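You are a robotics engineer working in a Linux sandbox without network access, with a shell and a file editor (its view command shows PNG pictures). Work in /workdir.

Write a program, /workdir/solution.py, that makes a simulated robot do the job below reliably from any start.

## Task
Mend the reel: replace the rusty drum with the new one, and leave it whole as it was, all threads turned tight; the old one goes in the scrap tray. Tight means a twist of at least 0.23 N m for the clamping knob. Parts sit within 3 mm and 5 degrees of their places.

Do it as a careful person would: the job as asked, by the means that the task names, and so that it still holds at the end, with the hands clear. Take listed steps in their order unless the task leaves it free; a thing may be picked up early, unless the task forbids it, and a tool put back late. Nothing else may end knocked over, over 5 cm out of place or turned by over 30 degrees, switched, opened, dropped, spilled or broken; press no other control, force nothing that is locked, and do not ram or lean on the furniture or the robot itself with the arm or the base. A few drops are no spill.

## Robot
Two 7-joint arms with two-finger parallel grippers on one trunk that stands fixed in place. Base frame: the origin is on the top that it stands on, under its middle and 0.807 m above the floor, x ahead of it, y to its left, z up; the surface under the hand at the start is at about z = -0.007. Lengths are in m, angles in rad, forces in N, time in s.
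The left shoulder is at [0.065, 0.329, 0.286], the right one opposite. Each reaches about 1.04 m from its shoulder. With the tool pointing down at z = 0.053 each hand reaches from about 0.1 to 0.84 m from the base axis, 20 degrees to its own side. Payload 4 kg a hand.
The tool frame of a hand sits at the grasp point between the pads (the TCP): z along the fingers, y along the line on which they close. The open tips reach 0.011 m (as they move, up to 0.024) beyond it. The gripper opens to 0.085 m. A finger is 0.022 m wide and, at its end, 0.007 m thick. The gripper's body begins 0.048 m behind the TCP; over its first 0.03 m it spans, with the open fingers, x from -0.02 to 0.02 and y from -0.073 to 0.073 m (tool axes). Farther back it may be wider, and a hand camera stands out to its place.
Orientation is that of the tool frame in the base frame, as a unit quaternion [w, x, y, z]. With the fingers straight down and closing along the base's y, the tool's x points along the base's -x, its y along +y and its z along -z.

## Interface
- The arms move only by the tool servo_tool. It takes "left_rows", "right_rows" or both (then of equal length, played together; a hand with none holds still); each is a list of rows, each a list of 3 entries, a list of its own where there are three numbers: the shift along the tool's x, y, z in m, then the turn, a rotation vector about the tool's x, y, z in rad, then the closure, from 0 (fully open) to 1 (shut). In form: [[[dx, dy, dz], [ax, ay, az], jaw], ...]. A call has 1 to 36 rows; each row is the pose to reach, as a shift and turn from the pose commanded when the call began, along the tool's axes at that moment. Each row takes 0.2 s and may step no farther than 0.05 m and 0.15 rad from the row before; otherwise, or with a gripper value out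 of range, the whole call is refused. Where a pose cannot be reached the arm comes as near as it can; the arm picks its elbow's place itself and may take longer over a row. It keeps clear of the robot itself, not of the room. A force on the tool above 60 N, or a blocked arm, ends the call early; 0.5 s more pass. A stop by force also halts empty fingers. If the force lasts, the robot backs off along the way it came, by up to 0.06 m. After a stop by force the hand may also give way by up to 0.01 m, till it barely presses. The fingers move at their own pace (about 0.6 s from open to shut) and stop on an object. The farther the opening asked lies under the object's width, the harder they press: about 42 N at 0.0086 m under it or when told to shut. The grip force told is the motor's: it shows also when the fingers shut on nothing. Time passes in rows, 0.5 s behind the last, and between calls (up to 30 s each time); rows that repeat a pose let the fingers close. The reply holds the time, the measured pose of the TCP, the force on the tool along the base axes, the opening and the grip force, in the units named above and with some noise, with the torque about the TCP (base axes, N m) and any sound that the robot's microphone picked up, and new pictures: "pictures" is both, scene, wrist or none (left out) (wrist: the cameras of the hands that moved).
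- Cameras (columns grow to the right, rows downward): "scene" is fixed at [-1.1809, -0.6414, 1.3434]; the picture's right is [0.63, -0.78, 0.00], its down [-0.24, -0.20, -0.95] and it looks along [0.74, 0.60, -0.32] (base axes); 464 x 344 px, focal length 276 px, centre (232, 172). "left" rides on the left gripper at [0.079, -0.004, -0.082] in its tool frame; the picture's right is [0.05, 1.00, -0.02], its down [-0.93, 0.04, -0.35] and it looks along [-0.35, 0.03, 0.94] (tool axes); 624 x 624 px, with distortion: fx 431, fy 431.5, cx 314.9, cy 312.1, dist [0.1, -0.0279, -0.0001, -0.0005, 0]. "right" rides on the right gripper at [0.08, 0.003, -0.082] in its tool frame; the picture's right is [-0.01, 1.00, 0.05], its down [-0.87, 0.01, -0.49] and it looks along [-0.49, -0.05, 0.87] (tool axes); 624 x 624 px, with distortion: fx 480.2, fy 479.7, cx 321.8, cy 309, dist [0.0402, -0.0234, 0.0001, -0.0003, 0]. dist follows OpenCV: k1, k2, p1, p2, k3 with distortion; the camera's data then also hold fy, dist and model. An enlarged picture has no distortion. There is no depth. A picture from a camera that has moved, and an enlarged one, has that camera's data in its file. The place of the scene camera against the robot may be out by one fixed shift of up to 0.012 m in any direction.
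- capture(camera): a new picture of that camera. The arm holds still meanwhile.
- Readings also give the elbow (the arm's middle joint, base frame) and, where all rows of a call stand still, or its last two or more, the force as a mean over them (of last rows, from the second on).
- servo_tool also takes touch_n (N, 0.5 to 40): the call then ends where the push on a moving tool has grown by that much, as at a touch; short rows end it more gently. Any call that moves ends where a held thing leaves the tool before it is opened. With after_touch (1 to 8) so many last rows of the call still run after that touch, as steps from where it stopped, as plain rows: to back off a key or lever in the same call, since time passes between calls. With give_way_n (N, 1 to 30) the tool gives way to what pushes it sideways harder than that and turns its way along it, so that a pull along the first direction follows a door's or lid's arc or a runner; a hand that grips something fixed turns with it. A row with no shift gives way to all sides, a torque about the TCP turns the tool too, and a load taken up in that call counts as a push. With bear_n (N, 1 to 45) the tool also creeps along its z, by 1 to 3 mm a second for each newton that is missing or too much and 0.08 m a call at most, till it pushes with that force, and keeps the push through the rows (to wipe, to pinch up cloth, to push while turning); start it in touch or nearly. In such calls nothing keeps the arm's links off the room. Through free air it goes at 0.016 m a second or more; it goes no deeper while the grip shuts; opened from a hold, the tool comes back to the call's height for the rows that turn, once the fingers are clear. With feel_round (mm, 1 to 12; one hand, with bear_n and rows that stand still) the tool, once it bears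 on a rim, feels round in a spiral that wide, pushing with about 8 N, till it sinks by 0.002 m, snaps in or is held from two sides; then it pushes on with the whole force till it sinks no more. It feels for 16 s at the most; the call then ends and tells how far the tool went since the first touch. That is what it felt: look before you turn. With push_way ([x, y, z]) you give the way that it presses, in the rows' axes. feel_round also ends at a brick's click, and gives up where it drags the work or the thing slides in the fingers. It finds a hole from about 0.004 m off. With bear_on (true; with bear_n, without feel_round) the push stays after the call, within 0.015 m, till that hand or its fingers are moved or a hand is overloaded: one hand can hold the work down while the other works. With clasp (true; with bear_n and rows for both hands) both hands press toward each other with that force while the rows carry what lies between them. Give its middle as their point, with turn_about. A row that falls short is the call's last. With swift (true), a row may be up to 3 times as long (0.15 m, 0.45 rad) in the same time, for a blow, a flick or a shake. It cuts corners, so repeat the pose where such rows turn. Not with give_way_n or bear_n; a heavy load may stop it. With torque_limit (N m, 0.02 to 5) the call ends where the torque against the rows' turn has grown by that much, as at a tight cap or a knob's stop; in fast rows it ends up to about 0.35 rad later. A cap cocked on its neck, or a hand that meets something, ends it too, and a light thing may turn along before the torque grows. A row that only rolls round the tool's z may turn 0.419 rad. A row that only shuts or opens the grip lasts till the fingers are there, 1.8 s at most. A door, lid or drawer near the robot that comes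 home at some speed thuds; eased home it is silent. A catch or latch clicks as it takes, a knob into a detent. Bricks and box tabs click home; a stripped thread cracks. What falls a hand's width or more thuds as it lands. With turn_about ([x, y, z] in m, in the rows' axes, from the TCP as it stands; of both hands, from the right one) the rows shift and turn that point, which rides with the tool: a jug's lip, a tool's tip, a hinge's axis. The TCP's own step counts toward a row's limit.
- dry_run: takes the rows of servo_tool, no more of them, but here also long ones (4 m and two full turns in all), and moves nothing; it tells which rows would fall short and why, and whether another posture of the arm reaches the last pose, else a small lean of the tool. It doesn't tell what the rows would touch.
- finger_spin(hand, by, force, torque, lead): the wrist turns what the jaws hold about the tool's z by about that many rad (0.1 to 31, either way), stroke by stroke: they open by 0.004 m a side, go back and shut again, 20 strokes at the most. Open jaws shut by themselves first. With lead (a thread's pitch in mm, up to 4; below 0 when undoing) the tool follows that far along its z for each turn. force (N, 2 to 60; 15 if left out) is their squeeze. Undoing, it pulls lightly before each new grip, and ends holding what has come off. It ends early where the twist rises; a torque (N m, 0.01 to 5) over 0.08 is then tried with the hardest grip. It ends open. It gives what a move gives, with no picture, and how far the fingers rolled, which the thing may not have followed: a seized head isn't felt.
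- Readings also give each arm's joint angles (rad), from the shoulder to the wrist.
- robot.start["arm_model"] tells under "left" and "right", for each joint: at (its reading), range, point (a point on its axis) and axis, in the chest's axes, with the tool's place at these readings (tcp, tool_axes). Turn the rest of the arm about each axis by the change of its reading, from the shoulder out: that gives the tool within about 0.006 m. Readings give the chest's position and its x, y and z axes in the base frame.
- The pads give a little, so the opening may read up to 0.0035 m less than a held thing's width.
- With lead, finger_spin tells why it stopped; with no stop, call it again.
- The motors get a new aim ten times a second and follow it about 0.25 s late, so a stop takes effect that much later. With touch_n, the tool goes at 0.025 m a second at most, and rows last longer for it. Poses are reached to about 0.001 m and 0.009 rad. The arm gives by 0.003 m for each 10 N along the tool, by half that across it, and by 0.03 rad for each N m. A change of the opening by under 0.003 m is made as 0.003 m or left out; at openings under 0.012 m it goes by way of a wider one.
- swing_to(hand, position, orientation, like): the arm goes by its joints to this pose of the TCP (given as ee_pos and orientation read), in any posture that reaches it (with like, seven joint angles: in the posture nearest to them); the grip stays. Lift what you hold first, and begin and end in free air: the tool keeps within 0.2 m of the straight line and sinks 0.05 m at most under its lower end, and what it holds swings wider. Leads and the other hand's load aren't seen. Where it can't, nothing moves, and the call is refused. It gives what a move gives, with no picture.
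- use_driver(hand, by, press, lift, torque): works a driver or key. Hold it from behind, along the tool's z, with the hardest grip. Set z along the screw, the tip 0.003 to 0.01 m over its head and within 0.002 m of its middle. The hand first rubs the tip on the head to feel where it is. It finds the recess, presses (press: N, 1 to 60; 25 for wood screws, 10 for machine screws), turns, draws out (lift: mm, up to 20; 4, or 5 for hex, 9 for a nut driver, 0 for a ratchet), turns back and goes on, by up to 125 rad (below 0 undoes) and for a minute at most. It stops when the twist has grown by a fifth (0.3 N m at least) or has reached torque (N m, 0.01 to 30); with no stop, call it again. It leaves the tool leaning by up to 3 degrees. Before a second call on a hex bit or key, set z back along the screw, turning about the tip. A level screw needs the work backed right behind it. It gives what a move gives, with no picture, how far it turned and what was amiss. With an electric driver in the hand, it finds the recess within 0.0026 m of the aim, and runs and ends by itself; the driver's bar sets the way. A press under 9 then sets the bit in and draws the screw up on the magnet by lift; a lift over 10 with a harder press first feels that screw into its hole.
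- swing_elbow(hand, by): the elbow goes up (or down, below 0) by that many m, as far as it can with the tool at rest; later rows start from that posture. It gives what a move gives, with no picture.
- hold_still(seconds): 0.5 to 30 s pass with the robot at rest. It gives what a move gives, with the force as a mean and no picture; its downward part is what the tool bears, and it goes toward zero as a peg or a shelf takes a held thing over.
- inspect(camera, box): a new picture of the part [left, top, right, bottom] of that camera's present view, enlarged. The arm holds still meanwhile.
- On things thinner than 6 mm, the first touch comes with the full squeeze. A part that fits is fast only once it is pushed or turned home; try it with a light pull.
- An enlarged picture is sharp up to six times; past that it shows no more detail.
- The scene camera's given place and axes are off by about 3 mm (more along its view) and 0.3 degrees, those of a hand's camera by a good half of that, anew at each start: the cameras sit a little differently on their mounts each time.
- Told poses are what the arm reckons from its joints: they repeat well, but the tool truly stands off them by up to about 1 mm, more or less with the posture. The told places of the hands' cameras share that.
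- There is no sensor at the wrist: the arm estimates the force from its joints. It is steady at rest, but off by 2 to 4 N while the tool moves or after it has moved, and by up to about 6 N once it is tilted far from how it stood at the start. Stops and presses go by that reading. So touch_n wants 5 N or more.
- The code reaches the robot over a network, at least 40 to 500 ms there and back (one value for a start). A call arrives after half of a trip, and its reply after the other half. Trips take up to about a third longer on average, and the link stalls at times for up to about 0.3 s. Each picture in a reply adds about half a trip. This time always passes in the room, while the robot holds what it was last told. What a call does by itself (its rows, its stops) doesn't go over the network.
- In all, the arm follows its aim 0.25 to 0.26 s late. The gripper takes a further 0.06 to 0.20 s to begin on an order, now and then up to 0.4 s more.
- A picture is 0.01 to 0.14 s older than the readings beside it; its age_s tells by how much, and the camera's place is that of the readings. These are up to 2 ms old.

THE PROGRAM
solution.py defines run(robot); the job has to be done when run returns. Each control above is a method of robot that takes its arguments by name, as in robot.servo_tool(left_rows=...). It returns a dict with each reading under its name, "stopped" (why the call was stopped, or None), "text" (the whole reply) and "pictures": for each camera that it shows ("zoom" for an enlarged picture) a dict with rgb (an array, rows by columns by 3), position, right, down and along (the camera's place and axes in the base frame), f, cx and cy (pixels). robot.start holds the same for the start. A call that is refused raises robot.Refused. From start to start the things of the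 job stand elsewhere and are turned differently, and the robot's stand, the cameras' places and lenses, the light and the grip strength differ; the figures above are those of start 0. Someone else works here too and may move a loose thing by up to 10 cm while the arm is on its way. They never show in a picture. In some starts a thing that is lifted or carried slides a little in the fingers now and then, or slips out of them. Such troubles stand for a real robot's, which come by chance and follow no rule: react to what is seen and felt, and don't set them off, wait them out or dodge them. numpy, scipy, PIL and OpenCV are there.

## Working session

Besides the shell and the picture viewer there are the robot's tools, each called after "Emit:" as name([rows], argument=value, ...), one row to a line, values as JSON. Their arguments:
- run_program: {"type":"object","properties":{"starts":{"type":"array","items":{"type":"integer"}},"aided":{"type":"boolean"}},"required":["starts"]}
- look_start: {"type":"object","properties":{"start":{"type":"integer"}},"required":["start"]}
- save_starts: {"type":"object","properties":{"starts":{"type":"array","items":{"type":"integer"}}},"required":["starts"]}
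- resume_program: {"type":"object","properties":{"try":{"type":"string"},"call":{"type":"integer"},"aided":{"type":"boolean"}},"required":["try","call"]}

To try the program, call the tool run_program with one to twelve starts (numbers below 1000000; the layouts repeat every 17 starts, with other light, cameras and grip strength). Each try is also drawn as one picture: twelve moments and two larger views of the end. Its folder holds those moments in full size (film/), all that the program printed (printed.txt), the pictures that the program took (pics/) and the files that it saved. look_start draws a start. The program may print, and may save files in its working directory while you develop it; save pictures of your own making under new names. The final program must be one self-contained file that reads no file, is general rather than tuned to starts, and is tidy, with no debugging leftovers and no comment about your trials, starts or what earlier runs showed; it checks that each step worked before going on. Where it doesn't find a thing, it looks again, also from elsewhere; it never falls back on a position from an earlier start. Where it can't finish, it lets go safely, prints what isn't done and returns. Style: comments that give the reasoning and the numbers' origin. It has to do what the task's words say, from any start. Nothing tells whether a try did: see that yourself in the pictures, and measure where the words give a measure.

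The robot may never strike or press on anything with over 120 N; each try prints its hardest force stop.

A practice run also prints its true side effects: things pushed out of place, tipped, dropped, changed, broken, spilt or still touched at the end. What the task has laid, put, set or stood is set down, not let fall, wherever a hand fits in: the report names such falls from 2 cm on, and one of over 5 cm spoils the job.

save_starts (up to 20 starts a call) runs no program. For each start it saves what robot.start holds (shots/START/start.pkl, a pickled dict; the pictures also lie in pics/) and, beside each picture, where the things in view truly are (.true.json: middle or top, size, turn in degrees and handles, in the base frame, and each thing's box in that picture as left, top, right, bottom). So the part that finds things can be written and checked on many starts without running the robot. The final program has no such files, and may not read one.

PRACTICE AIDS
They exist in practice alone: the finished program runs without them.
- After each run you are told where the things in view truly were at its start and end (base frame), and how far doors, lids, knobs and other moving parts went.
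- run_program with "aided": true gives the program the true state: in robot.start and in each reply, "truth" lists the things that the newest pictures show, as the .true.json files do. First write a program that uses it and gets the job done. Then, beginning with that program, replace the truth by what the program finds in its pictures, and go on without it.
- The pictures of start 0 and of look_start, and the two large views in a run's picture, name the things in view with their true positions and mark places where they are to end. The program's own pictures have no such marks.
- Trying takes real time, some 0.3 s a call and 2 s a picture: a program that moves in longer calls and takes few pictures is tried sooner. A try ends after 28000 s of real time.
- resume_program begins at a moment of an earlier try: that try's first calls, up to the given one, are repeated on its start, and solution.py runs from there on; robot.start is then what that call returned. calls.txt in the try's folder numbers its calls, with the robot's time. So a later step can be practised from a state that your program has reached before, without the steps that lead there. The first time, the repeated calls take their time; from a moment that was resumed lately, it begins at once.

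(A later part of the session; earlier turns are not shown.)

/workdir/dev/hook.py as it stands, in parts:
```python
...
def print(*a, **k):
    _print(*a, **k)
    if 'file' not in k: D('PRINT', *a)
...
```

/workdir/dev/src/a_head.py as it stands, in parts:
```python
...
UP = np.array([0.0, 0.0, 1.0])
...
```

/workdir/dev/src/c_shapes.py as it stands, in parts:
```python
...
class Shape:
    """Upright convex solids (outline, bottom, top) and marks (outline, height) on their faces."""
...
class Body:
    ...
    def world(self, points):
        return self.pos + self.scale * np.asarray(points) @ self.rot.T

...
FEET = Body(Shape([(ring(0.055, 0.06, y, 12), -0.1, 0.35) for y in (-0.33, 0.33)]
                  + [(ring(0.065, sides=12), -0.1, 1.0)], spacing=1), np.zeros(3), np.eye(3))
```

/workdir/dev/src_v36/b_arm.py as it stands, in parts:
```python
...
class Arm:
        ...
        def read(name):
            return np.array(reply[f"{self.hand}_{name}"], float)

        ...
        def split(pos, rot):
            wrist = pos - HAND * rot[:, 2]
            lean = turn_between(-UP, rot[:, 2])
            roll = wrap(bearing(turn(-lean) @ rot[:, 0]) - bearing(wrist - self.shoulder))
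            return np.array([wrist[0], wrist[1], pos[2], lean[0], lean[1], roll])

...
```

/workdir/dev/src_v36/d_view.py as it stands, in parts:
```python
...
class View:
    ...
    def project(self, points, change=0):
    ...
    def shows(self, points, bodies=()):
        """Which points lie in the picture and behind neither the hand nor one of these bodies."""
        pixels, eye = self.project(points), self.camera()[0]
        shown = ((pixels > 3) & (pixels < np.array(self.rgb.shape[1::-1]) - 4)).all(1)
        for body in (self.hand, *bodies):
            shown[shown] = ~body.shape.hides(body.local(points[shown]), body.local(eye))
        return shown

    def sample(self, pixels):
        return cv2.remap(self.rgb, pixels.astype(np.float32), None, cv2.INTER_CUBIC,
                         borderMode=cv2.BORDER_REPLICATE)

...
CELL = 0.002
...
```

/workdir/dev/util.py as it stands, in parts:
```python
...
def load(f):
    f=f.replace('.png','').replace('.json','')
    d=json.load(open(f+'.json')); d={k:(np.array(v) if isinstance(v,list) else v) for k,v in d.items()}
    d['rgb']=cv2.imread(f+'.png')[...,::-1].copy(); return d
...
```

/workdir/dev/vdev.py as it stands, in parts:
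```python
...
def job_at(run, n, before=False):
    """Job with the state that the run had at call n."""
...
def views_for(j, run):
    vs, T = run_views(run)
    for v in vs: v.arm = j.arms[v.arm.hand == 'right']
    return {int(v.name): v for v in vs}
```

Emit:
run_program(starts=[90,91,92,93,94,95], aided=true)

```text
start 90: the program ran to its end; ended at 1214 s after 510 calls; force stops 0; side effects: none; picture: runs/038_start90/film.png
truly, at the start (base frame, m): reel frame middle [0.318, -0.041, 0.027], turned -52.0 degrees; new drum middle [0.316, -0.299, 0.008], turned 56.0 degrees; strap spool middle [0.318, -0.041, 0.028], turned -52.0 degrees; side plate middle [0.318, -0.041, 0.045], turned -52.0 degrees; clamping knob middle [0.318, -0.041, 0.055], turned -52.0 degrees; reel scrap top [0.232, 0.204, -0.003], turned -73.0 degrees; reel leaflet middle [0.578, -0.079, 0.261], turned -86.0 degrees; leaflet riser middle [0.559, -0.08, 0.06], turned -86.0 degrees; punch lever middle [0.626, 0.364, 0.269], turned to -0.0 degrees (shut 0.0, open 60.0); reel parts board middle [0.284, -0.335, 0.001], turned -85.0 degrees; scrap tray middle [0.232, 0.204, 0.006], turned -73.0 degrees; punch pins middle [0.636, 0.365, 0.067], slid to -0.0 (shut 0.0, open 0.015); postage label printer print button middle [0.614, -0.47, 0.088], slid to -0.0 (shut 0.0, open 0.002); punch waste drawer middle [0.534, 0.359, 0.005], slid to 0.0 (shut 0.0, open 0.115); heavy hole punch middle [0.569, 0.361, 0.043], turned -87.0 degrees; label roll lid middle [0.689, -0.438, 0.091], turned to -0.0 degrees (shut 0.0, open 100.0)
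truly, at the end (base frame, m): reel frame middle [0.316, -0.039, 0.027], turned -51.0 degrees; strap spool middle [0.315, -0.039, 0.028], turned -100.0 degrees; side plate middle [0.316, -0.039, 0.045], turned -51.0 degrees; clamping knob middle [0.316, -0.039, 0.055], turned 107.0 degrees; reel scrap top [0.232, 0.204, -0.003], turned -73.0 degrees; receipt pad middle [0.308, -0.692, -0.005], turned -84.0 degrees; reel parts board middle [0.284, -0.335, 0.001], turned -85.0 degrees; small blue t-shirt middle [0.137, -0.873, 0.027], its own corners (two of the hem, then the upper outer ends) [[0.058, -0.886, -0.006], [0.129, -0.87, -0.006], [0.192, -0.968, -0.006], [0.078, -0.801, -0.006]], the middle of its top edge [0.226, -0.892, 0.001], 19% lying open
truly, parts that move: punch lever turns from 0 (shut) to 60 (open) degrees: -0 at the start, -0 to -0 on the way, -0 at the end; punch pins slides from 0 (shut) to 15 (open) mm: -0 at the start, -0 to -0 on the way, -0 at the end; postage label printer print button slides from 0 (shut) to 2 (open) mm: -0 at the start, -0 to -0 on the way, -0 at the end; punch waste drawer slides from 0 (shut) to 115 (open) mm: 0 at the start, 0 to 0 on the way, 0 at the end; label roll lid turns from 0 (shut) to 100 (open) degrees: -0 at the start, -0 to -0 on the way, -0 at the end; top left bench drawer slides from 0 (shut) to 450 (open) mm: 0 at the start, 0 to 0 on the way, 0 at the end; calculator clear key slides from 0 (shut) to 2 (open) mm: -0 at the start, -0 to -0 on the way, -0 at the end; calculator one key slides from 0 (shut) to 2 (open) mm: -0 at the start, -0 to -0 on the way, -0 at the end
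DROP plate [-60. -14. -55.]
x; trying again
DROP spool [ -0.  -0. 112.]
x; trying again
  [223] ['heard: thud']
DROP spool [ 38. 142. 111.]
x; trying again
DROP rusty drum [ -0.  -0. 127.]
x; trying again
DROP rusty drum [ -1.  -0. 127.]
x; trying again
DROP rusty drum [-34. 117. 126.]
x; trying again
the spool was not where it had been; trying again
The reel is mended.
calls 510 pictures 79

start 91: the program ran to its end; ended at 1092 s after 418 calls; force stops 0; side effects: none; picture: runs/038_start91/film.png
truly, at the start (base frame, m): reel frame middle [0.264, -0.072, 0.031], turned -64.0 degrees; new drum middle [0.251, -0.354, 0.012], turned -57.0 degrees; strap spool middle [0.264, -0.072, 0.032], turned -64.0 degrees; side plate middle [0.264, -0.072, 0.05], turned -64.0 degrees; reel scrap top [0.305, 0.206, 0.0], turned -104.0 degrees; reel leaflet middle [0.612, -0.065, 0.264], turned -93.0 degrees; postage label printer print button middle [0.572, -0.437, 0.092], slid to -0.0 (shut 0.0, open 0.002); leaflet riser middle [0.593, -0.064, 0.064], turned -93.0 degrees; label roll lid middle [0.651, -0.414, 0.095], turned to -0.0 degrees (shut 0.0, open 100.0); postage label printer middle [0.605, -0.411, 0.043], turned -93.0 degrees; reel parts board middle [0.278, -0.332, 0.005], turned -114.0 degrees; scrap tray middle [0.305, 0.206, 0.01], turned -104.0 degrees; postage label printer plug middle [0.755, -0.499, 0.166], turned -93.0 degrees; punch lever middle [0.676, 0.391, 0.277], turned to -0.0 degrees (shut 0.0, open 60.0); punch waste drawer middle [0.583, 0.396, 0.009], slid to 0.0 (shut 0.0, open 0.117); postal scale middle [0.571, -0.635, 0.02], turned -93.0 degrees
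truly, at the end (base frame, m): reel frame middle [0.261, -0.073, 0.031], turned -65.0 degrees; strap spool middle [0.261, -0.073, 0.032], turned -64.0 degrees; side plate middle [0.174, 0.014, -0.002], turned -155.0 degrees; clamping knob middle [0.181, 0.063, 0.008], turned 157.0 degrees; rusty drum middle [0.302, 0.201, 0.008], turned -87.0 degrees; reel scrap top [0.305, 0.206, 0.0], turned -104.0 degrees; receipt pad middle [0.244, -0.624, -0.001], turned -90.0 degrees; calculator clear key middle [0.2, -0.762, 0.011], slid to -0.0 (shut 0.0, open 0.002); calculator one key middle [0.229, -0.761, 0.014], slid to -0.0 (shut 0.0, open 0.002); calculator four key middle [0.258, -0.761, 0.016], slid to -0.0 (shut 0.0, open 0.002); calculator seven key middle [0.287, -0.76, 0.019], slid to -0.0 (shut 0.0, open 0.002); small blue t-shirt middle [0.055, -0.786, 0.031], its own corners (two of the hem, then the upper outer ends) [[-0.025, -0.79, -0.002], [0.046, -0.782, -0.002], [0.099, -0.886, -0.002], [0.004, -0.708, -0.002]], the middle of its top edge [0.141, -0.814, 0.005], 19% lying open; calculator zero key middle [0.2, -0.792, 0.011], slid to -0.0 (shut 0.0, open 0.002); calculator two key middle [0.229, -0.791, 0.014], slid to -0.0 (shut 0.0, open 0.002); desk calculator middle [0.27, -0.805, 0.011], turned -89.0 degrees; reel parts board middle [0.278, -0.332, 0.005], turned -114.0 degrees
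truly, parts that move: postage label printer print button slides from 0 (shut) to 2 (open) mm: -0 at the start, -0 to -0 on the way, -0 at the end; label roll lid turns from 0 (shut) to 100 (open) degrees: -0 at the start, -0 to -0 on the way, -0 at the end; punch lever turns from 0 (shut) to 60 (open) degrees: -0 at the start, -0 to -0 on the way, -0 at the end; punch waste drawer slides from 0 (shut) to 117 (open) mm: 0 at the start, 0 to 0 on the way, 0 at the end; calculator clear key slides from 0 (shut) to 2 (open) mm: -0 at the start, -0 to -0 on the way, -0 at the end; calculator one key slides from 0 (shut) to 2 (open) mm: -0 at the start, -0 to -0 on the way, -0 at the end; calculator four key slides from 0 (shut) to 2 (open) mm: -0 at the start, -0 to -0 on the way, -0 at the end; calculator seven key slides from 0 (shut) to 2 (open) mm: -0 at the start, -0 to -0 on the way, -0 at the end
the fingers shut to 0.041 m, not on the new drum; trying again
the new drum was not where it had been; trying again
  [273] ['heard: thud']
DROP plate [ 44. -35. 113.]
x; trying again
the knob was not where it had been; trying again
no hand has room to grip the plate; trying again
dragged plate [27.4 25.6 -2.4]
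no hand has room to grip the plate; trying again
dragged plate [-39.3  -9.5  -0.4]
no hand has room to grip the plate; trying again
dragged plate [39.6 10.2 -1.3]
no hand has room to grip the plate; trying again
dragged plate [-39.9 -11.3   0.2]
no hand has room to grip the plate; trying again
dragged plate [38.8 12.   0.6]
no hand has room to grip the plate; trying again
dragged plate [-35.7 -21.1  -1.1]
no hand has room to grip the plate; trying again
dragged plate [-39.2 -10.2  -0.2]
no hand has room to grip the plate; trying again
dragged plate [40.   9.5  0.2]
no hand has room to grip the plate; trying again
dragged plate [-38.7  -8.6  -0.2]
no hand has room to grip the plate; trying again
Giving up, as the plate could not be brought to the frame. Not done: put the side plate back; put the knob back and tighten it.
calls 418 pictures 74

start 92: the program ran to its end; ended at 1340 s after 524 calls; force stops 0; side effects: none; picture: runs/038_start92/film.png
truly, at the start (base frame, m): reel frame middle [0.272, 0.27, 0.029], turned -95.0 degrees; new drum middle [0.221, -0.056, 0.009], turned 120.0 degrees; strap spool middle [0.272, 0.27, 0.03], turned -95.0 degrees; side plate middle [0.272, 0.27, 0.049], turned -95.0 degrees; clamping knob middle [0.272, 0.27, 0.059], turned -95.0 degrees; reel scrap top [0.325, 0.513, -0.002], turned -90.0 degrees; reel leaflet middle [0.598, 0.175, 0.261], turned -98.0 degrees; scrap tray middle [0.325, 0.513, 0.008], turned -90.0 degrees; punch lever middle [0.696, 0.639, 0.267], turned to -0.0 degrees (shut 0.0, open 60.0); leaflet riser middle [0.58, 0.177, 0.061], turned -98.0 degrees; reel parts board middle [0.293, -0.09, 0.003], turned -96.0 degrees; punch waste drawer middle [0.606, 0.648, 0.005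], slid to 0.0 (shut 0.0, open 0.114); postage label printer print button middle [0.56, -0.183, 0.084], slid to -0.0 (shut 0.0, open 0.002); heavy hole punch middle [0.641, 0.644, 0.043], turned -95.0 degrees; label roll lid middle [0.636, -0.164, 0.087], turned to -0.0 degrees (shut 0.0, open 100.0); postage label printer middle [0.592, -0.16, 0.038], turned -95.0 degrees
truly, at the end (base frame, m): reel frame middle [0.271, 0.27, 0.029], turned -97.0 degrees; strap spool middle [0.271, 0.27, 0.03], turned -89.0 degrees; side plate middle [0.271, 0.269, 0.049], turned -96.0 degrees; clamping knob middle [0.271, 0.27, 0.059], turned -144.0 degrees; rusty drum middle [0.324, 0.515, 0.006], turned -107.0 degrees; reel scrap top [0.325, 0.513, -0.002], turned -90.0 degrees; calculator minus key middle [0.2, -0.583, 0.011], slid to -0.0 (shut 0.0, open 0.002); calculator three key middle [0.2, -0.553, 0.011], slid to -0.0 (shut 0.0, open 0.002); calculator plus key middle [0.171, -0.582, 0.008], slid to -0.0 (shut 0.0, open 0.002); calculator equals key middle [0.171, -0.552, 0.008], slid to -0.0 (shut 0.0, open 0.002); calculator times key middle [0.229, -0.584, 0.014], slid to -0.0 (shut 0.0, open 0.002); calculator six key middle [0.229, -0.554, 0.014], slid to -0.0 (shut 0.0, open 0.002); calculator two key middle [0.201, -0.523, 0.011], slid to -0.0 (shut 0.0, open 0.002); calculator zero key middle [0.172, -0.522, 0.008], slid to -0.0 (shut 0.0, open 0.002); calculator five key middle [0.23, -0.524, 0.014], slid to -0.0 (shut 0.0, open 0.002); calculator divide key middle [0.258, -0.584, 0.017], slid to -0.0 (shut 0.0, open 0.002)
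truly, parts that move: punch lever turns from 0 (shut) to 60 (open) degrees: -0 at the start, -0 to -0 on the way, -0 at the end; punch waste drawer slides from 0 (shut) to 114 (open) mm: 0 at the start, 0 to 0 on the way, 0 at the end; postage label printer print button slides from 0 (shut) to 2 (open) mm: -0 at the start, -0 to -0 on the way, -0 at the end; label roll lid turns from 0 (shut) to 100 (open) degrees: -0 at the start, -0 to -0 on the way, -0 at the end; calculator four key slides from 0 (shut) to 2 (open) mm: -0 at the start, -0 to -0 on the way, -0 at the end; calculator seven key slides from 0 (shut) to 2 (open) mm: -0 at the start, -0 to -0 on the way, -0 at the end; postal scale tare button slides from 0 (shut) to 2 (open) mm: -0 at the start, -0 to -0 on the way, -0 at the end; calculator eight key slides from 0 (shut) to 2 (open) mm: -0 at the start, -0 to -0 on the way, -0 at the end
DROP plate [ 60. -81.  77.]
x; trying again
the knob was not where it had been; trying again
DROP spool [  1.   1. 112.]
x; trying again
the part slipped out of the fingers; trying again
DROP rusty drum [  1.  -5. 108.]
x; trying again
DROP rusty drum [ 1. -5. 97.]
x; trying again
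DROP rusty drum [ 1. -4. 98.]
x; trying again
the part slipped out of the fingers; trying again
DROP plate [-12. 113. 129.]
x; trying again
no hand has room to grip the plate; trying again
dragged plate [-18.1 -33.2  -0.3]
DROP knob [ -3.   1. 130.]
x; trying again
The reel is mended.
calls 524 pictures 72

start 93: the program ran to its end; ended at 970 s after 426 calls; force stops 0; side effects: none; picture: runs/038_start93/film.png
truly, at the start (base frame, m): reel frame middle [0.179, -0.03, 0.028], turned -88.0 degrees; strap spool middle [0.179, -0.03, 0.028], turned -88.0 degrees; side plate middle [0.179, -0.03, 0.047], turned -88.0 degrees; reel scrap top [0.299, 0.214, -0.003], turned -98.0 degrees; reel leaflet middle [0.561, -0.087, 0.26], turned -96.0 degrees; leaflet riser middle [0.542, -0.085, 0.06], turned -96.0 degrees; reel parts board middle [0.251, -0.334, 0.001], turned -78.0 degrees; postage label printer print button middle [0.538, -0.454, 0.084], slid to -0.0 (shut 0.0, open 0.002); punch lever middle [0.655, 0.371, 0.265], turned to -0.0 degrees (shut 0.0, open 60.0); scrap tray middle [0.299, 0.214, 0.006], turned -98.0 degrees; label roll lid middle [0.614, -0.433, 0.087], turned to -0.0 degrees (shut 0.0, open 100.0); postage label printer middle [0.57, -0.43, 0.038], turned -94.0 degrees; punch waste drawer middle [0.565, 0.377, 0.004], slid to 0.0 (shut 0.0, open 0.113); heavy hole punch middle [0.6, 0.375, 0.042], turned -94.0 degrees; postage label printer plug middle [0.718, -0.52, 0.162], turned -94.0 degrees
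truly, at the end (base frame, m): reel frame middle [0.178, -0.032, 0.028], turned -89.0 degrees; strap spool middle [0.178, -0.032, 0.028], turned -179.0 degrees; side plate middle [0.178, -0.031, 0.047], turned -89.0 degrees; rusty drum middle [0.299, 0.218, 0.004], turned 2.0 degrees; reel scrap top [0.299, 0.214, -0.003], turned -98.0 degrees; receipt pad middle [0.205, -0.635, -0.005], turned -91.0 degrees; calculator one key middle [0.187, -0.772, 0.01], slid to -0.0 (shut 0.0, open 0.002); calculator four key middle [0.216, -0.772, 0.013], slid to -0.0 (shut 0.0, open 0.002); calculator clear key middle [0.158, -0.772, 0.007], slid to -0.0 (shut 0.0, open 0.002); calculator seven key middle [0.245, -0.772, 0.016], slid to -0.0 (shut 0.0, open 0.002); calculator two key middle [0.187, -0.802, 0.01], slid to -0.0 (shut 0.0, open 0.002); calculator five key middle [0.216, -0.802, 0.013], slid to -0.0 (shut 0.0, open 0.002); calculator zero key middle [0.158, -0.802, 0.007], slid to -0.0 (shut 0.0, open 0.002); calculator eight key middle [0.245, -0.802, 0.016], slid to -0.0 (shut 0.0, open 0.002); small blue t-shirt middle [0.013, -0.794, 0.027], its own corners (two of the hem, then the upper outer ends) [[-0.067, -0.796, -0.006], [0.005, -0.789, -0.006], [0.055, -0.894, -0.006], [-0.036, -0.714, -0.006]], the middle of its top edge [0.098, -0.823, 0.001], 19% lying open; calculator three key middle [0.187, -0.832, 0.01], slid to -0.0 (shut 0.0, open 0.002)
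truly, parts that move: postage label printer print button slides from 0 (shut) to 2 (open) mm: -0 at the start, -0 to -0 on the way, -0 at the end; punch lever turns from 0 (shut) to 60 (open) degrees: -0 at the start, -0 to -0 on the way, -0 at the end; label roll lid turns from 0 (shut) to 100 (open) degrees: -0 at the start, -0 to -0 on the way, -0 at the end; punch waste drawer slides from 0 (shut) to 113 (open) mm: 0 at the start, 0 to 0 on the way, 0 at the end; postal scale tare button slides from 0 (shut) to 2 (open) mm: -0 at the start, -0 to -0 on the way, -0 at the end; calculator one key slides from 0 (shut) to 2 (open) mm: -0 at the start, -0 to -0 on the way, -0 at the end; calculator four key slides from 0 (shut) to 2 (open) mm: -0 at the start, -0 to -0 on the way, -0 at the end; calculator clear key slides from 0 (shut) to 2 (open) mm: -0 at the start, -0 to -0 on the way, -0 at the end
  [174] ['heard: thud']
DROP plate [ 51. -30.  16.]
x; trying again
the knob was not where it had been; trying again
the plate was not where it had been; trying again
DROP plate [ -0.  -0. 131.]
x; trying again
DROP spool [  0.  -1. 103.]
x; trying again
the fingers shut to 0.042 m, not on the new drum; trying again
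the new drum was not where it had been; trying again
no hand has room to grip the knob; trying again
no finger reaches the knob; trying again
no hand has room to grip the knob; trying again
no finger reaches the knob; trying again
no hand has room to grip the knob; trying again
no finger reaches the knob; trying again
no hand has room to grip the knob; trying again
no finger reaches the knob; trying again
no hand has room to grip the knob; trying again
no finger reaches the knob; trying again
no hand has room to grip the knob; trying again
no finger reaches the knob; trying again
Giving up, as the knob could not be brought to the frame. Not done: put the knob back and tighten it.
calls 426 pictures 88

start 94: the program ran to its end; ended at 1386 s after 543 calls; force stops 0; side effects: none; picture: runs/038_start94/film.png
truly, at the start (base frame, m): reel frame middle [0.248, -0.044, 0.033], turned -67.0 degrees; new drum middle [0.217, -0.324, 0.014], turned -32.0 degrees; strap spool middle [0.248, -0.044, 0.034], turned -67.0 degrees; side plate middle [0.248, -0.044, 0.052], turned -67.0 degrees; clamping knob middle [0.248, -0.044, 0.063], turned -17.0 degrees; reel scrap top [0.167, 0.159, 0.003], turned -87.0 degrees; reel leaflet middle [0.551, -0.106, 0.267], turned -96.0 degrees; leaflet riser middle [0.533, -0.104, 0.067], turned -96.0 degrees; reel parts board middle [0.259, -0.335, 0.008], turned -86.0 degrees; punch lever middle [0.554, 0.362, 0.281], turned to -0.0 degrees (shut 0.0, open 60.0); label roll lid middle [0.575, -0.443, 0.097], turned to -0.0 degrees (shut 0.0, open 100.0); postage label printer middle [0.529, -0.443, 0.045], turned -89.0 degrees; scrap tray middle [0.167, 0.159, 0.013], turned -87.0 degrees
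truly, at the end (base frame, m): reel frame middle [0.247, -0.045, 0.033], turned -67.0 degrees; strap spool middle [0.247, -0.045, 0.034], turned -123.0 degrees; side plate middle [0.247, -0.044, 0.052], turned -67.0 degrees; rusty drum middle [0.166, 0.156, 0.011], turned -84.0 degrees; reel scrap top [0.167, 0.159, 0.003], turned -87.0 degrees; receipt pad middle [0.182, -0.677, 0.002], turned -86.0 degrees; calculator four key middle [0.204, -0.812, 0.019], slid to -0.0 (shut 0.0, open 0.002); calculator seven key middle [0.232, -0.81, 0.022], slid to -0.0 (shut 0.0, open 0.002); calculator one key middle [0.175, -0.815, 0.016], slid to -0.0 (shut 0.0, open 0.002); calculator clear key middle [0.146, -0.817, 0.013], slid to -0.0 (shut 0.0, open 0.002); reel parts board middle [0.259, -0.335, 0.008], turned -86.0 degrees; calculator two key middle [0.177, -0.845, 0.016], slid to -0.0 (shut 0.0, open 0.002); calculator zero key middle [0.148, -0.847, 0.013], slid to -0.0 (shut 0.0, open 0.002); postal scale tare button middle [0.406, -0.74, 0.027], slid to -0.0 (shut 0.0, open 0.002); desk calculator middle [0.218, -0.856, 0.013], turned -85.0 degrees; small blue t-shirt middle [0.002, -0.849, 0.033], its own corners (two of the hem, then the upper outer ends) [[-0.077, -0.858, 0.001], [-0.006, -0.846, 0.0], [0.052, -0.947, 0.0], [-0.053, -0.774, 0.0]], the middle of its top edge [0.09, -0.872, 0.007], 19% lying open
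truly, parts that move: punch lever turns from 0 (shut) to 60 (open) degrees: -0 at the start, -0 to -0 on the way, -0 at the end; label roll lid turns from 0 (shut) to 100 (open) degrees: -0 at the start, -0 to -0 on the way, -0 at the end; punch waste drawer slides from 0 (shut) to 117 (open) mm: 0 at the start, 0 to 0 on the way, 0 at the end; postage label printer print button slides from 0 (shut) to 2 (open) mm: -0 at the start, -0 to -0 on the way, -0 at the end; postal scale tare button slides from 0 (shut) to 2 (open) mm: -0 at the start, -0 to -0 on the way, -0 at the end; calculator four key slides from 0 (shut) to 2 (open) mm: -0 at the start, -0 to -0 on the way, -0 at the end; calculator seven key slides from 0 (shut) to 2 (open) mm: -0 at the start, -0 to -0 on the way, -0 at the end; calculator one key slides from 0 (shut) to 2 (open) mm: -0 at the start, -0 to -0 on the way, -0 at the end
DROP plate [45. 76. 79.]
x; trying again
no hand has room to grip the plate; trying again
dragged plate [  9.5 -37.6  -0.4]
no hand has room to grip the plate; trying again
dragged plate [ 28.3 -27.3  -0.1]
  [204] ['heard: thud']
DROP plate [-40.  56. 129.]
x; trying again
the knob was not where it had been; trying again
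no hand has room to grip the plate; trying again
dragged plate [ 37.3 -10.5  -2.1]
no hand has room to grip the plate; trying again
dragged plate [ 21.8 -35.9   0.3]
the part slipped out of the fingers; trying again
DROP spool [ 57. 163. 111.]
x; trying again
the plate was not where it had been; trying again
the plate no longer sits square in the fingers; trying again
the plate was not where it had been; trying again
DROP plate [ -5.   3. 117.]
x; trying again
the knob was not where it had been; trying again
DROP plate [ -4.  -3. 126.]
x; trying again
DROP plate [-112. -120.  128.]
x; trying again
no hand has room to grip the knob; trying again
no finger reaches the knob; trying again
no hand has room to grip the knob; trying again
no finger reaches the knob; trying again
no hand has room to grip the knob; trying again
no finger reaches the knob; trying again
no hand has room to grip the knob; trying again
no finger reaches the knob; trying again
no hand has room to grip the knob; trying again
no finger reaches the knob; trying again
no hand has room to grip the knob; trying again
no finger reaches the knob; trying again
Giving up, as the knob could not be brought to the frame. Not done: put the knob back and tighten it.
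calls 543 pictures 110

start 95: the program ran to its end; ended at 545 s after 198 calls; force stops 0; side effects: none; picture: runs/038_start95/film.png
truly, at the start (base frame, m): reel frame middle [0.308, 0.295, 0.027], turned -118.0 degrees; new drum middle [0.345, 0.146, 0.007], turned 0.0 degrees; strap spool middle [0.308, 0.295, 0.028], turned -118.0 degrees; side plate middle [0.308, 0.295, 0.046], turned -118.0 degrees; clamping knob middle [0.308, 0.295, 0.058], turned 68.0 degrees; reel leaflet middle [0.545, 0.29, 0.258], turned -85.0 degrees; punch lever middle [0.54, 0.737, 0.259], turned to -0.0 degrees (shut 0.0, open 60.0); postage label printer print button middle [0.562, -0.098, 0.087], slid to -0.0 (shut 0.0, open 0.002); reel parts board middle [0.302, 0.033, 0.0], turned -89.0 degrees; leaflet riser middle [0.526, 0.288, 0.058], turned -85.0 degrees; label roll lid middle [0.638, -0.062, 0.091], turned to -0.0 degrees (shut 0.0, open 100.0); postage label printer middle [0.591, -0.067, 0.038], turned -84.0 degrees; scrap tray middle [0.182, 0.502, 0.005], turned -63.0 degrees; punch pins middle [0.55, 0.738, 0.062], slid to -0.0 (shut 0.0, open 0.014); punch waste drawer middle [0.451, 0.728, 0.002], slid to 0.0 (shut 0.0, open 0.112); heavy hole punch middle [0.485, 0.732, 0.039], turned -84.0 degrees
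truly, at the end (base frame, m): reel frame middle [0.309, 0.294, 0.027], turned -118.0 degrees; new drum middle [0.345, 0.146, 0.007], turned 0.0 degrees; strap spool middle [0.308, 0.295, 0.028], turned -118.0 degrees; side plate middle [0.196, 0.293, 0.01], turned -120.0 degrees; clamping knob middle [0.196, 0.294, 0.0], turned 128.0 degrees; rusty drum middle [0.309, 0.294, 0.003], turned -118.0 degrees; small blue t-shirt middle [0.103, -0.519, 0.025], its own corners (two of the hem, then the upper outer ends) [[0.024, -0.535, -0.008], [0.094, -0.516, -0.008], [0.161, -0.611, -0.008], [0.041, -0.449, -0.008]], the middle of its top edge [0.192, -0.534, -0.001], 19% lying open; calculator plus key middle [0.258, -0.562, 0.005], slid to -0.0 (shut 0.0, open 0.002); calculator equals key middle [0.253, -0.533, 0.005], slid to -0.0 (shut 0.0, open 0.002); scrap tray middle [0.182, 0.502, 0.005], turned -63.0 degrees; calculator zero key middle [0.248, -0.503, 0.005], slid to -0.0 (shut 0.0, open 0.002); calculator minus key middle [0.287, -0.557, 0.008], slid to -0.0 (shut 0.0, open 0.002); calculator three key middle [0.281, -0.528, 0.008], slid to -0.0 (shut 0.0, open 0.002); calculator clear key middle [0.243, -0.474, 0.005], slid to -0.0 (shut 0.0, open 0.002); calculator two key middle [0.276, -0.498, 0.008], slid to -0.0 (shut 0.0, open 0.002); calculator times key middle [0.315, -0.553, 0.011], slid to -0.0 (shut 0.0, open 0.002)
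truly, parts that move: punch lever turns from 0 (shut) to 60 (open) degrees: -0 at the start, -0 to -0 on the way, -0 at the end; postage label printer print button slides from 0 (shut) to 2 (open) mm: -0 at the start, -0 to -0 on the way, -0 at the end; label roll lid turns from 0 (shut) to 100 (open) degrees: -0 at the start, -0 to -0 on the way, -0 at the end; punch pins slides from 0 (shut) to 14 (open) mm: -0 at the start, -0 to -0 on the way, -0 at the end; punch waste drawer slides from 0 (shut) to 112 (open) mm: 0 at the start, 0 to 0 on the way, 0 at the end; calculator seven key slides from 0 (shut) to 2 (open) mm: -0 at the start, -0 to -0 on the way, -0 at the end; postal scale tare button slides from 0 (shut) to 2 (open) mm: -0 at the start, -0 to -0 on the way, -0 at the end; calculator four key slides from 0 (shut) to 2 (open) mm: -0 at the start, -0 to -0 on the way, -0 at the end
there is no room on the bench for the spool; trying again
there is no room on the bench for the spool; trying again
there is no room on the bench for the spool; trying again
there is no room on the bench for the spool; trying again
there is no room on the bench for the spool; trying again
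there is no room on the bench for the spool; trying again
there is no room on the bench for the spool; trying again
there is no room on the bench for the spool; trying again
there is no room on the bench for the spool; trying again
there is no room on the bench for the spool; trying again
there is no room on the bench for the spool; trying again
there is no room on the bench for the spool; trying again
Giving up, as the spool could not be brought to the bench. Not done: take the spool off; put the rusty drum in the scrap tray; put the new drum on; put the spool back; put the side plate back; put the knob back and tighten it.
calls 198 pictures 26
```

```bash
cd /workdir/dev; cat > mapv.py <<'E'
exec(open('/workdir/dev/vdev.py').read())
def topmap(j, run, marks=()):
    vs = views_for(j, run); vv = [v for n, v in sorted(vs.items())][:10]
    tot = 0; cnt = 0
    for v in vv:
        pts = (j.grid + j.top * UP).reshape(-1, 3)
        c = v.sample(v.project(pts).reshape(*j.grid.shape[:2], 2)); s = v.shows(pts).reshape(j.grid.shape[:2])
        tot = tot + c * s[..., None]; cnt = cnt + s
    im = np.clip(tot / np.maximum(cnt, 1)[..., None], 0, 255).astype(np.uint8)[..., ::-1].copy()
    im[j.taken] = (0.6 * im[j.taken] + [0, 0, 90]).astype(np.uint8)
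    im = cv2.resize(im, None, fx=2, fy=2)
    def px(p): return tuple(np.round((p[:2] - j.grid[0, 0, :2])[::-1] / CELL * 2).astype(int).tolist())
    for k, b in list(j.things.items()) + [('f', FEET)]:
        for p in b.world(Shape(b.shape.solids, spacing=0.003).points): cv2.circle(im, px(p), 1, (0, 255, 0), -1)
    for p, col in marks: cv2.circle(im, px(p), 3, col, -1)
    return im[::-1, ::-1].copy()
E
cat > /tmp/w.py <<'E'
exec(open('/workdir/dev/mapv.py').read())
run = '038_start95'
j = job_at(run, 999)
cv2.imwrite('/tmp/m.png', topmap(j, run))
print(j.worker.hand, j.scale)
E
python3 /tmp/w.py; grep -v stroke ../runs/038_start95/dbg.txt | cut -c1-150 | tail -32 | head -22
```

```text
right 1.0334070093075334
[167 t=460] put knob bench True [196. 292. -10.]
[167 t=460] PLAN plate knob 3.16 right 0.00 tilt 0 0s
[169 t=463]   fit frame ok 0.81 d [-0.  0.  0.] dyaw 0.0 tilt 0.0 h 0.0 TRUE err [-1.1  0.7 -1.6] tilt 0
[169 t=463]   fit plate ok 0.56 d [ 0.2  0.  -0.2] dyaw 0.0 tilt 0.0 h 51.8 TRUE err [-0.9  0.7 -0.5] tilt 0
[173 t=470]   comes_off True [-0.7 -0.2 -0.7]
[174 t=472] picked plate 0.0495
[176 t=474]   fit plate ok 0.72 d [ 0.3 -0.1  0. ] dyaw 0.0 tilt 0.3 h 111.9 TRUE err [-0.1  0.5 -0.4] tilt 0
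[176 t=474]   fit knob ok 0.89 d [-0.  -0.3  0. ] dyaw 0.1 tilt 0.4 h -0.4 TRUE err [-0.3  0.2 -1.1] tilt 0
[182 t=487]   touch [0.2 0.5 8.3] [-0.7  0.9  1.2]
[183 t=488]   fit plate ok 0.80 d [-0.  -0.2  0. ] dyaw 0.1 tilt 0.8 h 17.2 TRUE err [-0.1 -0.5 -0.3] tilt 1
[186 t=493]   fit plate ok 0.87 d [-0.   0.3  0. ] dyaw -0.1 tilt 0.8 h 17.2 TRUE err [-0.1 -0.2 -0.3] tilt 0
[186 t=493] put plate knob True [196. 293.   8.]
[186 t=493] PLAN spool bench 3.70 right 0.00 tilt 0 0s
[188 t=496]   fit frame ok 0.71 d [ 0.1 -0.2  0. ] dyaw 0.0 tilt 0.0 h 0.0 TRUE err [-1.   0.5 -1.6] tilt 0
[188 t=496]   fit spool ok 0.69 d [0.1 0.1 0.1] dyaw 0.0 tilt 0.0 h 19.1 TRUE err [-0.9  0.6 -1. ] tilt 0
[192 t=503]   comes_off True [ 1.1  0.1 -0.1]
[193 t=505] picked spool 0.0297
[193 t=505] PRINT there is no room on the bench for the spool; trying again
[193 t=505] PRINT there is no room on the bench for the spool; trying again
[193 t=505] PRINT there is no room on the bench for the spool; trying again
[193 t=505] PRINT there is no room on the bench for the spool; trying again
[193 t=505] PRINT there is no room on the bench for the spool; trying again
```

View /tmp/m.png

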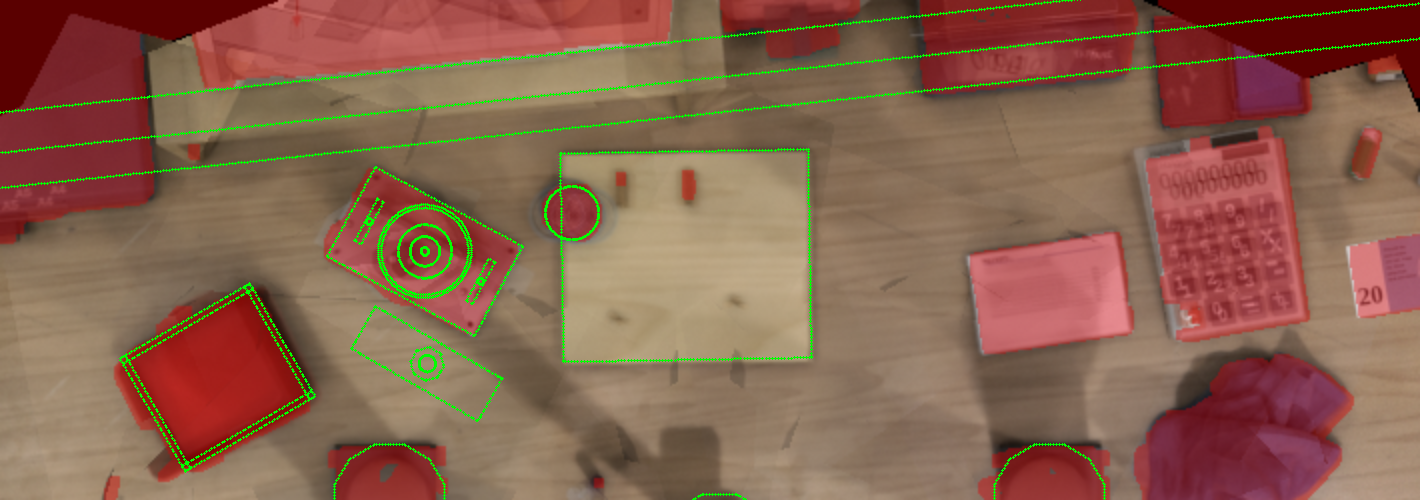

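```bash
cd /workdir/dev; cat t_rand.py par.sh; cat t_plan.py | head -60
```

```text
from vdev import *
import time
ST = pickle.load(open('/workdir/shots/0/start.pkl', 'rb'))
def job_rand(seed):
    r = np.random.default_rng(seed); U = r.uniform
    while True:
        j = Job(FakeRobot(ST)); j.top = U(-0.012, 0.002); j.scale = U(0.96, 1.05)
        o = np.array([U(0.52, 0.645), U(-0.48, -0.33) if r.random() < 0.6 else U(-0.2, -0.05), 0]); a = np.radians(U(-7, 7)); R = turn(a * UP)
        B = lambda shape, x, y, yaw, s=None: Body(shape, j.at_height(o + R @ [U(*x) / 1000, U(*y) / 1000, 0], 0), turn((a + np.radians(U(*yaw))) * UP), s or j.scale)
        f = B(FRAME, (-425, -205), (315, 445), (-135, -45)); t = B(TRAY, (-385, -295), (595, 685), (-117, -63), 1); b = B(BOARD, (-360, -240), (35, 135), (-115, -65))
        ri = B(None, (-140, -65), (330, 375), (-8, 4), 1); ri.shape = Shape([(oblong(0.4, 2, 0.165), 0, 0.137), (oblong(0.4, 2, 0.2), 0, 0.2), (oblong(0.4, 2, 0.24), 0, 0.4)], spacing=1)
        pts = lambda x: x.world(Shape([x.shape.solids[0]], spacing=0.01).points)
        gap = lambda p, q: q.shape.distance(q.local(pts(p) * [1, 1, 0] + (j.top - .1) * UP)).min()
        feet = Body(FEET, np.zeros(3), np.eye(3))
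        if min(gap(f, t), gap(f, b), gap(f, ri), gap(b, ri), gap(t, ri)) > 0.015 and min(gap(x, feet) for x in (f, t, b)) > 0.0 and f.pos[0] > 0.16: break
    j.things['frame'] = f
    for name in ("rusty drum", "spool", "plate", "knob"): j.things[name] = j.seat(name)
    j.things['knob'].rot = turn(U(0, 6.3) * UP)
    j.things.update(tray=t, board=b, riser=ri); j.things['new drum'] = Body(DRUM, b.world([U(-.09, .09), U(-.075, .075), .0075]), np.eye(3), j.scale)
    # the office things at the right
    y = ((j.grid - o) @ R)[..., 1]; j.taken = (y < -0.13) | (y > 0.75)
    for arm in j.arms: arm.pos, arm.rot = arm.lookout(); arm.joints = arm.posture(arm.pos, arm.rot)[0]
    def cal(arm):
        if sum(e > 0 for e, h in j.grips(arm, 'knob', j.seat('knob'), 0)) < 2: raise Trouble('no hand has room over the reel')
    j.calibrate = cal
    return j
def fake_move(j, name, goal, log):
    for k in range(5):
        j.appoint_worker(); g = j.plan(name, goal)
        if name == 'knob' and j.on_axle('knob'): j.plan_turning()
        _, name, arm, heading, tilt = g
        j.things[name] = j.things[name].changed(np.r_[0, 0, 0.1, 0, 0, 0, 0])
        ways = [(-1, 0)]
        if goal == "tray" or goal != "bench" and arm is j.worker: ways = j.grips(arm, name, j.target(name, goal), tilt)
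        place = goal if ways[0][0] > 0 else 'bench'
        if place == 'bench':
            then = j.worker if goal != "tray" else j.other(arm)
            spot = j.free_spot(name, [(arm, tilt), (then, 0)], 0); ease = spot is not None
            if ease <= 0: raise Trouble(f"no room on the bench for the {name}")
        else: spot = j.target(name, goal)
        j.things[name] = spot
        if place != goal or tilt or arm is not j.worker: log.append(f'{name}>{place}:{arm.hand[0]}{tilt}')
        if place == goal: return
    raise Trouble(f'loop {name}')
if __name__ == '__main__':
  for seed in map(int, sys.argv[1:]):
    j = job_rand(seed); log = []; t0 = time.time(); f = j.things['frame']
    try:
        for s in [("knob", "bench"), ("plate", "knob"), ("spool", "bench"), ("rusty drum", "tray"), ("new drum", "frame"), ("spool", "frame"), ("plate", "frame"), ("knob", "frame")]: fake_move(j, *s, log)
        o = 'ok'
    except Trouble as e: o = f'FAIL {s} {e}'
    print(seed, o, np.round(f.pos[:2] * 1000), round(np.degrees(f.yaw)), j.worker and j.worker.hand, *log, f'{time.time() - t0:.0f}s', flush=True)
#!/bin/bash
# run a script over many runs, in two processes
s=$1; shift; a=(); b=(); i=0
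for r in "$@"; do r=$(basename $r); if (( i++ % 2 )); then b+=($r); else a+=($r); fi; done
python3 $s "${a[@]}" > /tmp/o1 2>&1 & python3 $s "${b[@]}" > /tmp/o2 2>&1; wait; cat /tmp/o1 /tmp/o2
from vdev import *
import time
L = pickle.load(open('/workdir/dev/layouts.pkl', 'rb'))
ST = pickle.load(open('/workdir/shots/0/start.pkl', 'rb'))
def job_of(n, shift=(0, 0, 0), dyaw=0):
    T = L[n]; j = Job(FakeRobot(ST)); f = T['reel frame']; j.top = f['foot_top_z'][0]; j.scale = f['size'][0] / 0.162
    B = lambda shape, t, z=0, s=None: Body(shape, j.at_height(np.array(t['centre']), z), turn(np.radians(t['yaw']) * UP), s or j.scale)
    j.things['frame'] = B(FRAME, f).changed(np.r_[shift, 0, 0, dyaw, 0])
    for name in ("rusty drum", "spool", "plate", "knob"): j.things[name] = j.seat(name)
    j.things['tray'] = B(TRAY, T['scrap tray'], 0, 1); j.things['board'] = B(BOARD, T['reel parts board']); j.things['new drum'] = B(DRUM, T['new drum'], 0.0075)
    r = T['leaflet riser']; yaw = np.radians(r['yaw'] + 90)
    steps = Shape([(oblong(0.4, 2, 0.165), 0, 0.137), (oblong(0.4, 2, 0.2), 0, 0.2), (oblong(0.4, 2, 0.24), 0, 0.4)], spacing=1)
    j.things['riser'] = Body(steps, j.at_height(np.array(r['centre']) - 0.075 * level(yaw), 0), turn(yaw * UP))
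    for a in j.arms: a.pos, a.rot = a.lookout(); a.joints = a.posture(a.pos, a.rot)[0]
    j.calibrate = lambda arm: None
    return j
if __name__ == '__main__':
  for n in map(int, sys.argv[1:]):
    j = job_of(n); j.appoint_worker(); h = j.other(j.worker); t0 = time.time(); P = []; t1 = time.time()
    try:
        r = j.plan_turning(); o = f'{j.turn_merit:.2f} {r[1]}'
    except Trouble: o = 'NONE'
    print(n, j.worker.hand, len(P), o, f'{t1 - t0:.0f}s {time.time() - t1:.0f}s', flush=True)
```

```bash
cd /workdir/dev; cat > /tmp/w.py <<'E'
exec(open('/workdir/dev/mapv.py').read())
ims = []
for run in ('038_start91', '038_start93', '038_start94'):
    j = job_at(run, 999)
    ims.append(topmap(j, run)[130:, 300:1200])
    print(j.worker.hand, j.things['knob'].pos, np.degrees(j.things['knob'].tilt), j.things['plate'].pos, np.degrees(j.things['plate'].tilt))
cv2.imwrite('/tmp/m.png', np.vstack(ims))
E
python3 /tmp/w.py; for r in 91 93 94; do echo; grep -n "DROP\|fit knob\|found knob\|put knob" ../runs/038_start$r/dbg.txt | cut -c1-140 | tail -9; done
```

```text
right [0.1803 0.0575 0.0007] 39.20339242412234 [ 0.1738  0.0152 -0.0038] 0.6446779177177976
right [ 0.4235 -0.1288 -0.01  ] 1.554509387310882 [ 0.1785 -0.0309  0.0442] 0.5446217414598424
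right [ 0.4425 -0.0022  0.0153] 178.76393193925367 [ 0.247  -0.0434  0.0501] 0.23810245583700393

34:[137 t=395]   fit knob ok 0.92 d [0.1 0.1 0.2] dyaw 0.7 tilt 0.0 h 63.7 TRUE err [-0.3 -0.3 -1.1] tilt 0
37:[144 t=406]   fit knob ok 0.89 d [-0.  -0.4  0. ] dyaw -0.2 tilt 0.3 h 102.8 TRUE err [ 0.5 -0.6 -1.1] tilt 0
39:[151 t=417]   fit knob ok 0.78 d [-0.3  0.4  0. ] dyaw 0.9 tilt 0.2 h -0.4 TRUE err [ 0.8 -0.5 -1.1] tilt 0
40:[154 t=422]   fit knob ok 0.88 d [-1.   0.1  0. ] dyaw -0.1 tilt 0.2 h -0.4 TRUE err [-0.2 -0.4 -1.1] tilt 0
41:[154 t=422] put knob bench True [187.  61.  -5.]
48:[165 t=443]   fit knob ok 0.89 d [-0.1  0.1  0. ] dyaw -1.7 tilt 0.2 h -0.4 TRUE err [-0.3 -0.3 -1.1] tilt 0
105:[273 t=635] PRINT DROP plate [ 44. -35. 113.]
108:[275 t=637]   fit knob FAILED 0.89 d [0. 0. 0.] dyaw 0.0 tilt 0.2 h -0.4 TRUE err [ 5.7 -2.3 -4.1] tilt 39
109:[275 t=637]   fit knob ok 0.78 d [-6.4 -3.2  5.4] dyaw 10.9 tilt 39.2 h 5.0 TRUE err [-0.2 -0.1 -0.6] tilt 39

45:[164 t=444] put knob bench True [316. -92.  -7.]
52:[173 t=458]   fit knob ok 0.85 d [-0.4  0.1  0. ] dyaw -0.2 tilt 0.1 h -0.1 TRUE err [-0.6  0.9  0.4] tilt 0
54:[174 t=459] PRINT DROP plate [ 51. -30.  16.]
57:[176 t=461]   fit knob FAILED 0.85 d [0. 0. 0.] dyaw 0.0 tilt 0.1 h -0.1 TRUE err [-106.6   37.9    0.4] tilt 0
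58:[176 t=461]   fit knob ok 0.89 d [106.5 -37.7  -0. ] dyaw -37.7 tilt 0.8 h -0.1 TRUE err [-0.1  0.1  0.4] tilt 0
85:[204 t=522] PRINT DROP plate [ -0.  -0. 131.]
103:[257 t=641] PRINT DROP spool [  0.  -1. 103.]
172:[405 t=906]   fit knob ok 0.83 d [ 1.2  0.4 -1.8] dyaw -0.2 tilt 0.5 h -1.9 
177:[426 t=970]   fit knob ok 0.87 d [ 0.3  0.6 -1. ] dyaw -0.2 tilt 1.6 h -2.9 

102:[293 t=818] PRINT DROP spool [ 57. 163. 111.]
183:[421 t=1081] PRINT DROP plate [ -5.   3. 117.]
186:[423 t=1084]   fit knob FAILED 0.86 d [0. 0. 0.] dyaw 0.0 tilt 0.8 h -1.1 TRUE err [-76.3  53.9  -1.1] tilt 180
187:[423 t=1084]   fit knob ok 0.72 d [ 75.4 -53.7  16.3] dyaw -8.8 tilt 178.6 h 15.5 TRUE err [-0.7  0.1 -1.6] tilt 180
194:[456 t=1176] PRINT DROP plate [ -4.  -3. 126.]
197:[458 t=1178]   fit knob ok 0.70 d [0.5 0.2 0. ] dyaw 0.1 tilt 178.6 h 15.5 TRUE err [-0.2  0.3 -1.6] tilt 180
203:[467 t=1199] PRINT DROP plate [-112. -120.  128.]
222:[521 t=1305]   fit knob ok 0.68 d [-0.2  0.3 -0.3] dyaw -89.2 tilt 178.9 h 15.3 
227:[542 t=1368]   fit knob ok 0.57 d [0.  0.  0.7] dyaw 86.9 tilt 178.8 h 16.0 
```

View /tmp/m.png

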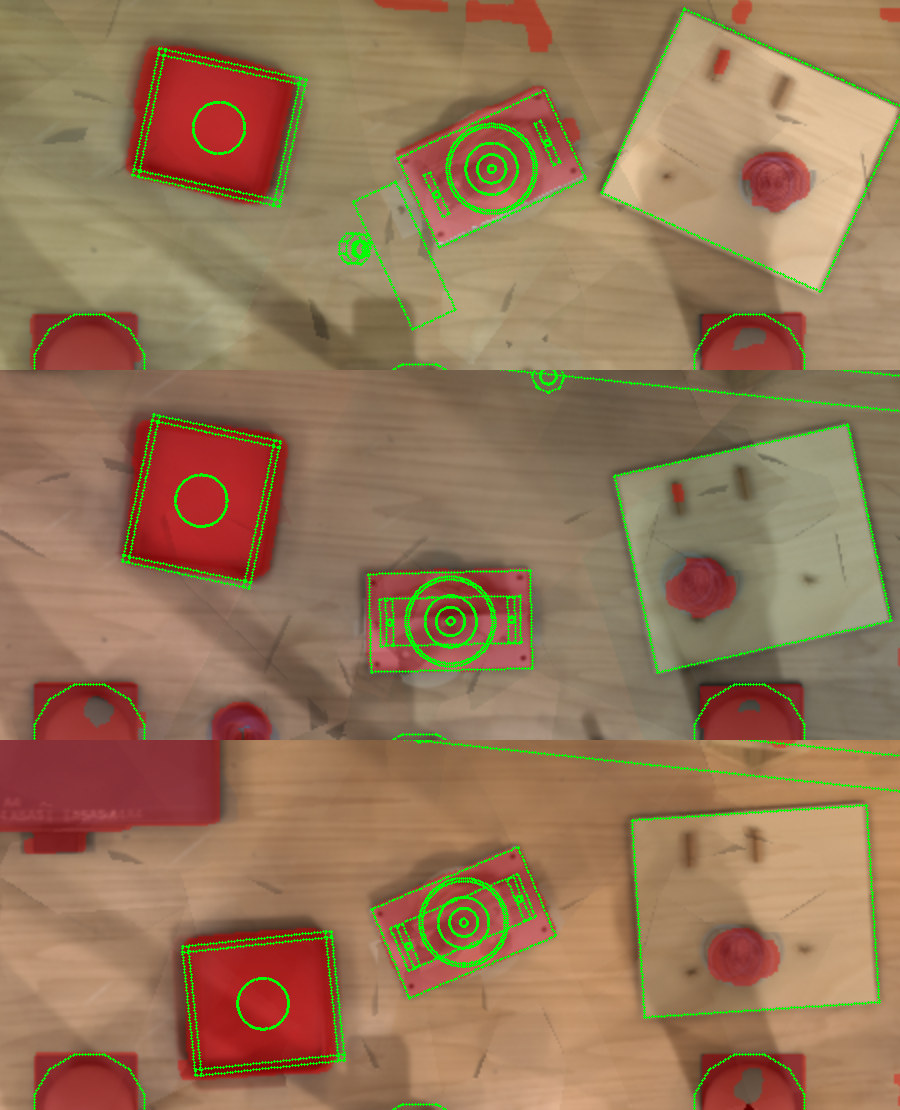

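```bash
cd /workdir/dev; cat > /tmp/w.py <<'E'
import pickle, glob, numpy as np, re
for d in sorted(glob.glob('/workdir/runs/0[23]*')):
    try: log = pickle.load(open(d + '/log.pkl', 'rb')); dbg = open(d + '/dbg.txt').read().split('\n')
    except Exception: continue
    for i, r in enumerate(log):
        if r.get('stopped') and 'left the tool' in r['stopped']:
            n, name, kw = r['call']; h = 'left' if 'left_rows' in kw else 'right'
            p = [l for l in dbg if ' picked ' in l and int(l[1:].split()[0]) <= n + 1]
            pl = [l for l in dbg if ' PLAN ' in l and int(l[1:].split()[0]) <= n]
            print(d.split('/')[-1], n, pl[-1].split('PLAN')[1][:24], np.round(np.array(r[h + '_ee_pos']) * 1000), 'from', np.round(np.array(log[i - 1][h + '_ee_pos']) * 1000))
E
python3 /tmp/w.py
```

```text
023_start0 315  spool frame 3.67 right  [323. -44. 107.] from [324. -45.  40.]
024_start0 147  knob bench 3.69 right 5 [283. 114. 124.] from [187.  55. 123.]
024_start0 160  knob bench 3.69 right 4 [241.  82. 123.] from [240.  81.  86.]
024_start3 162  plate knob 3.68 right 0 [395. 244. 114.] from [394. 244.  62.]
025_start14 161  plate knob 3.53 right 0 [233. 348. 110.] from [233. 347.  63.]
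025_start3 209  rusty drum tray 3.22 le [395. 240.  76.] from [394. 241.  27.]
029_start36 169  plate knob 3.49 right 0 [198. -31. 126.] from [199. -32.  65.]
029_start50 222  new drum frame 3.70 rig [274. 172. 120.] from [314.  37. 122.]
029_start50 231  new drum frame 3.69 rig [280. 116. 122.] from [281. 111. 122.]
030_start61 139  knob bench 3.69 right 0 [320. 283.  83.] from [308. 295.  85.]
031_start75 221  rusty drum tray 3.11 le [274. 264.  66.] from [275. 264.  27.]
032_start84 193  plate knob 3.32 right 3 [376. 152. 122.] from [378. 152. 123.]
033_start83 173  plate knob 3.68 right 0 [202. -37. 125.] from [201. -38.  65.]
033_start83 182  plate knob 3.68 right 0 [202. -39. 114.] from [202. -38.  65.]
038_start92 240  rusty drum tray 3.11 le [273. 264. 101.] from [273. 265.  27.]
038_start92 349  plate frame 3.68 right  [293. 117.  96.] from [293. 119.  14.]
038_start94 260  plate knob 2.90 right 0 [348. -12.  42.] from [349.  -9.  24.]
```

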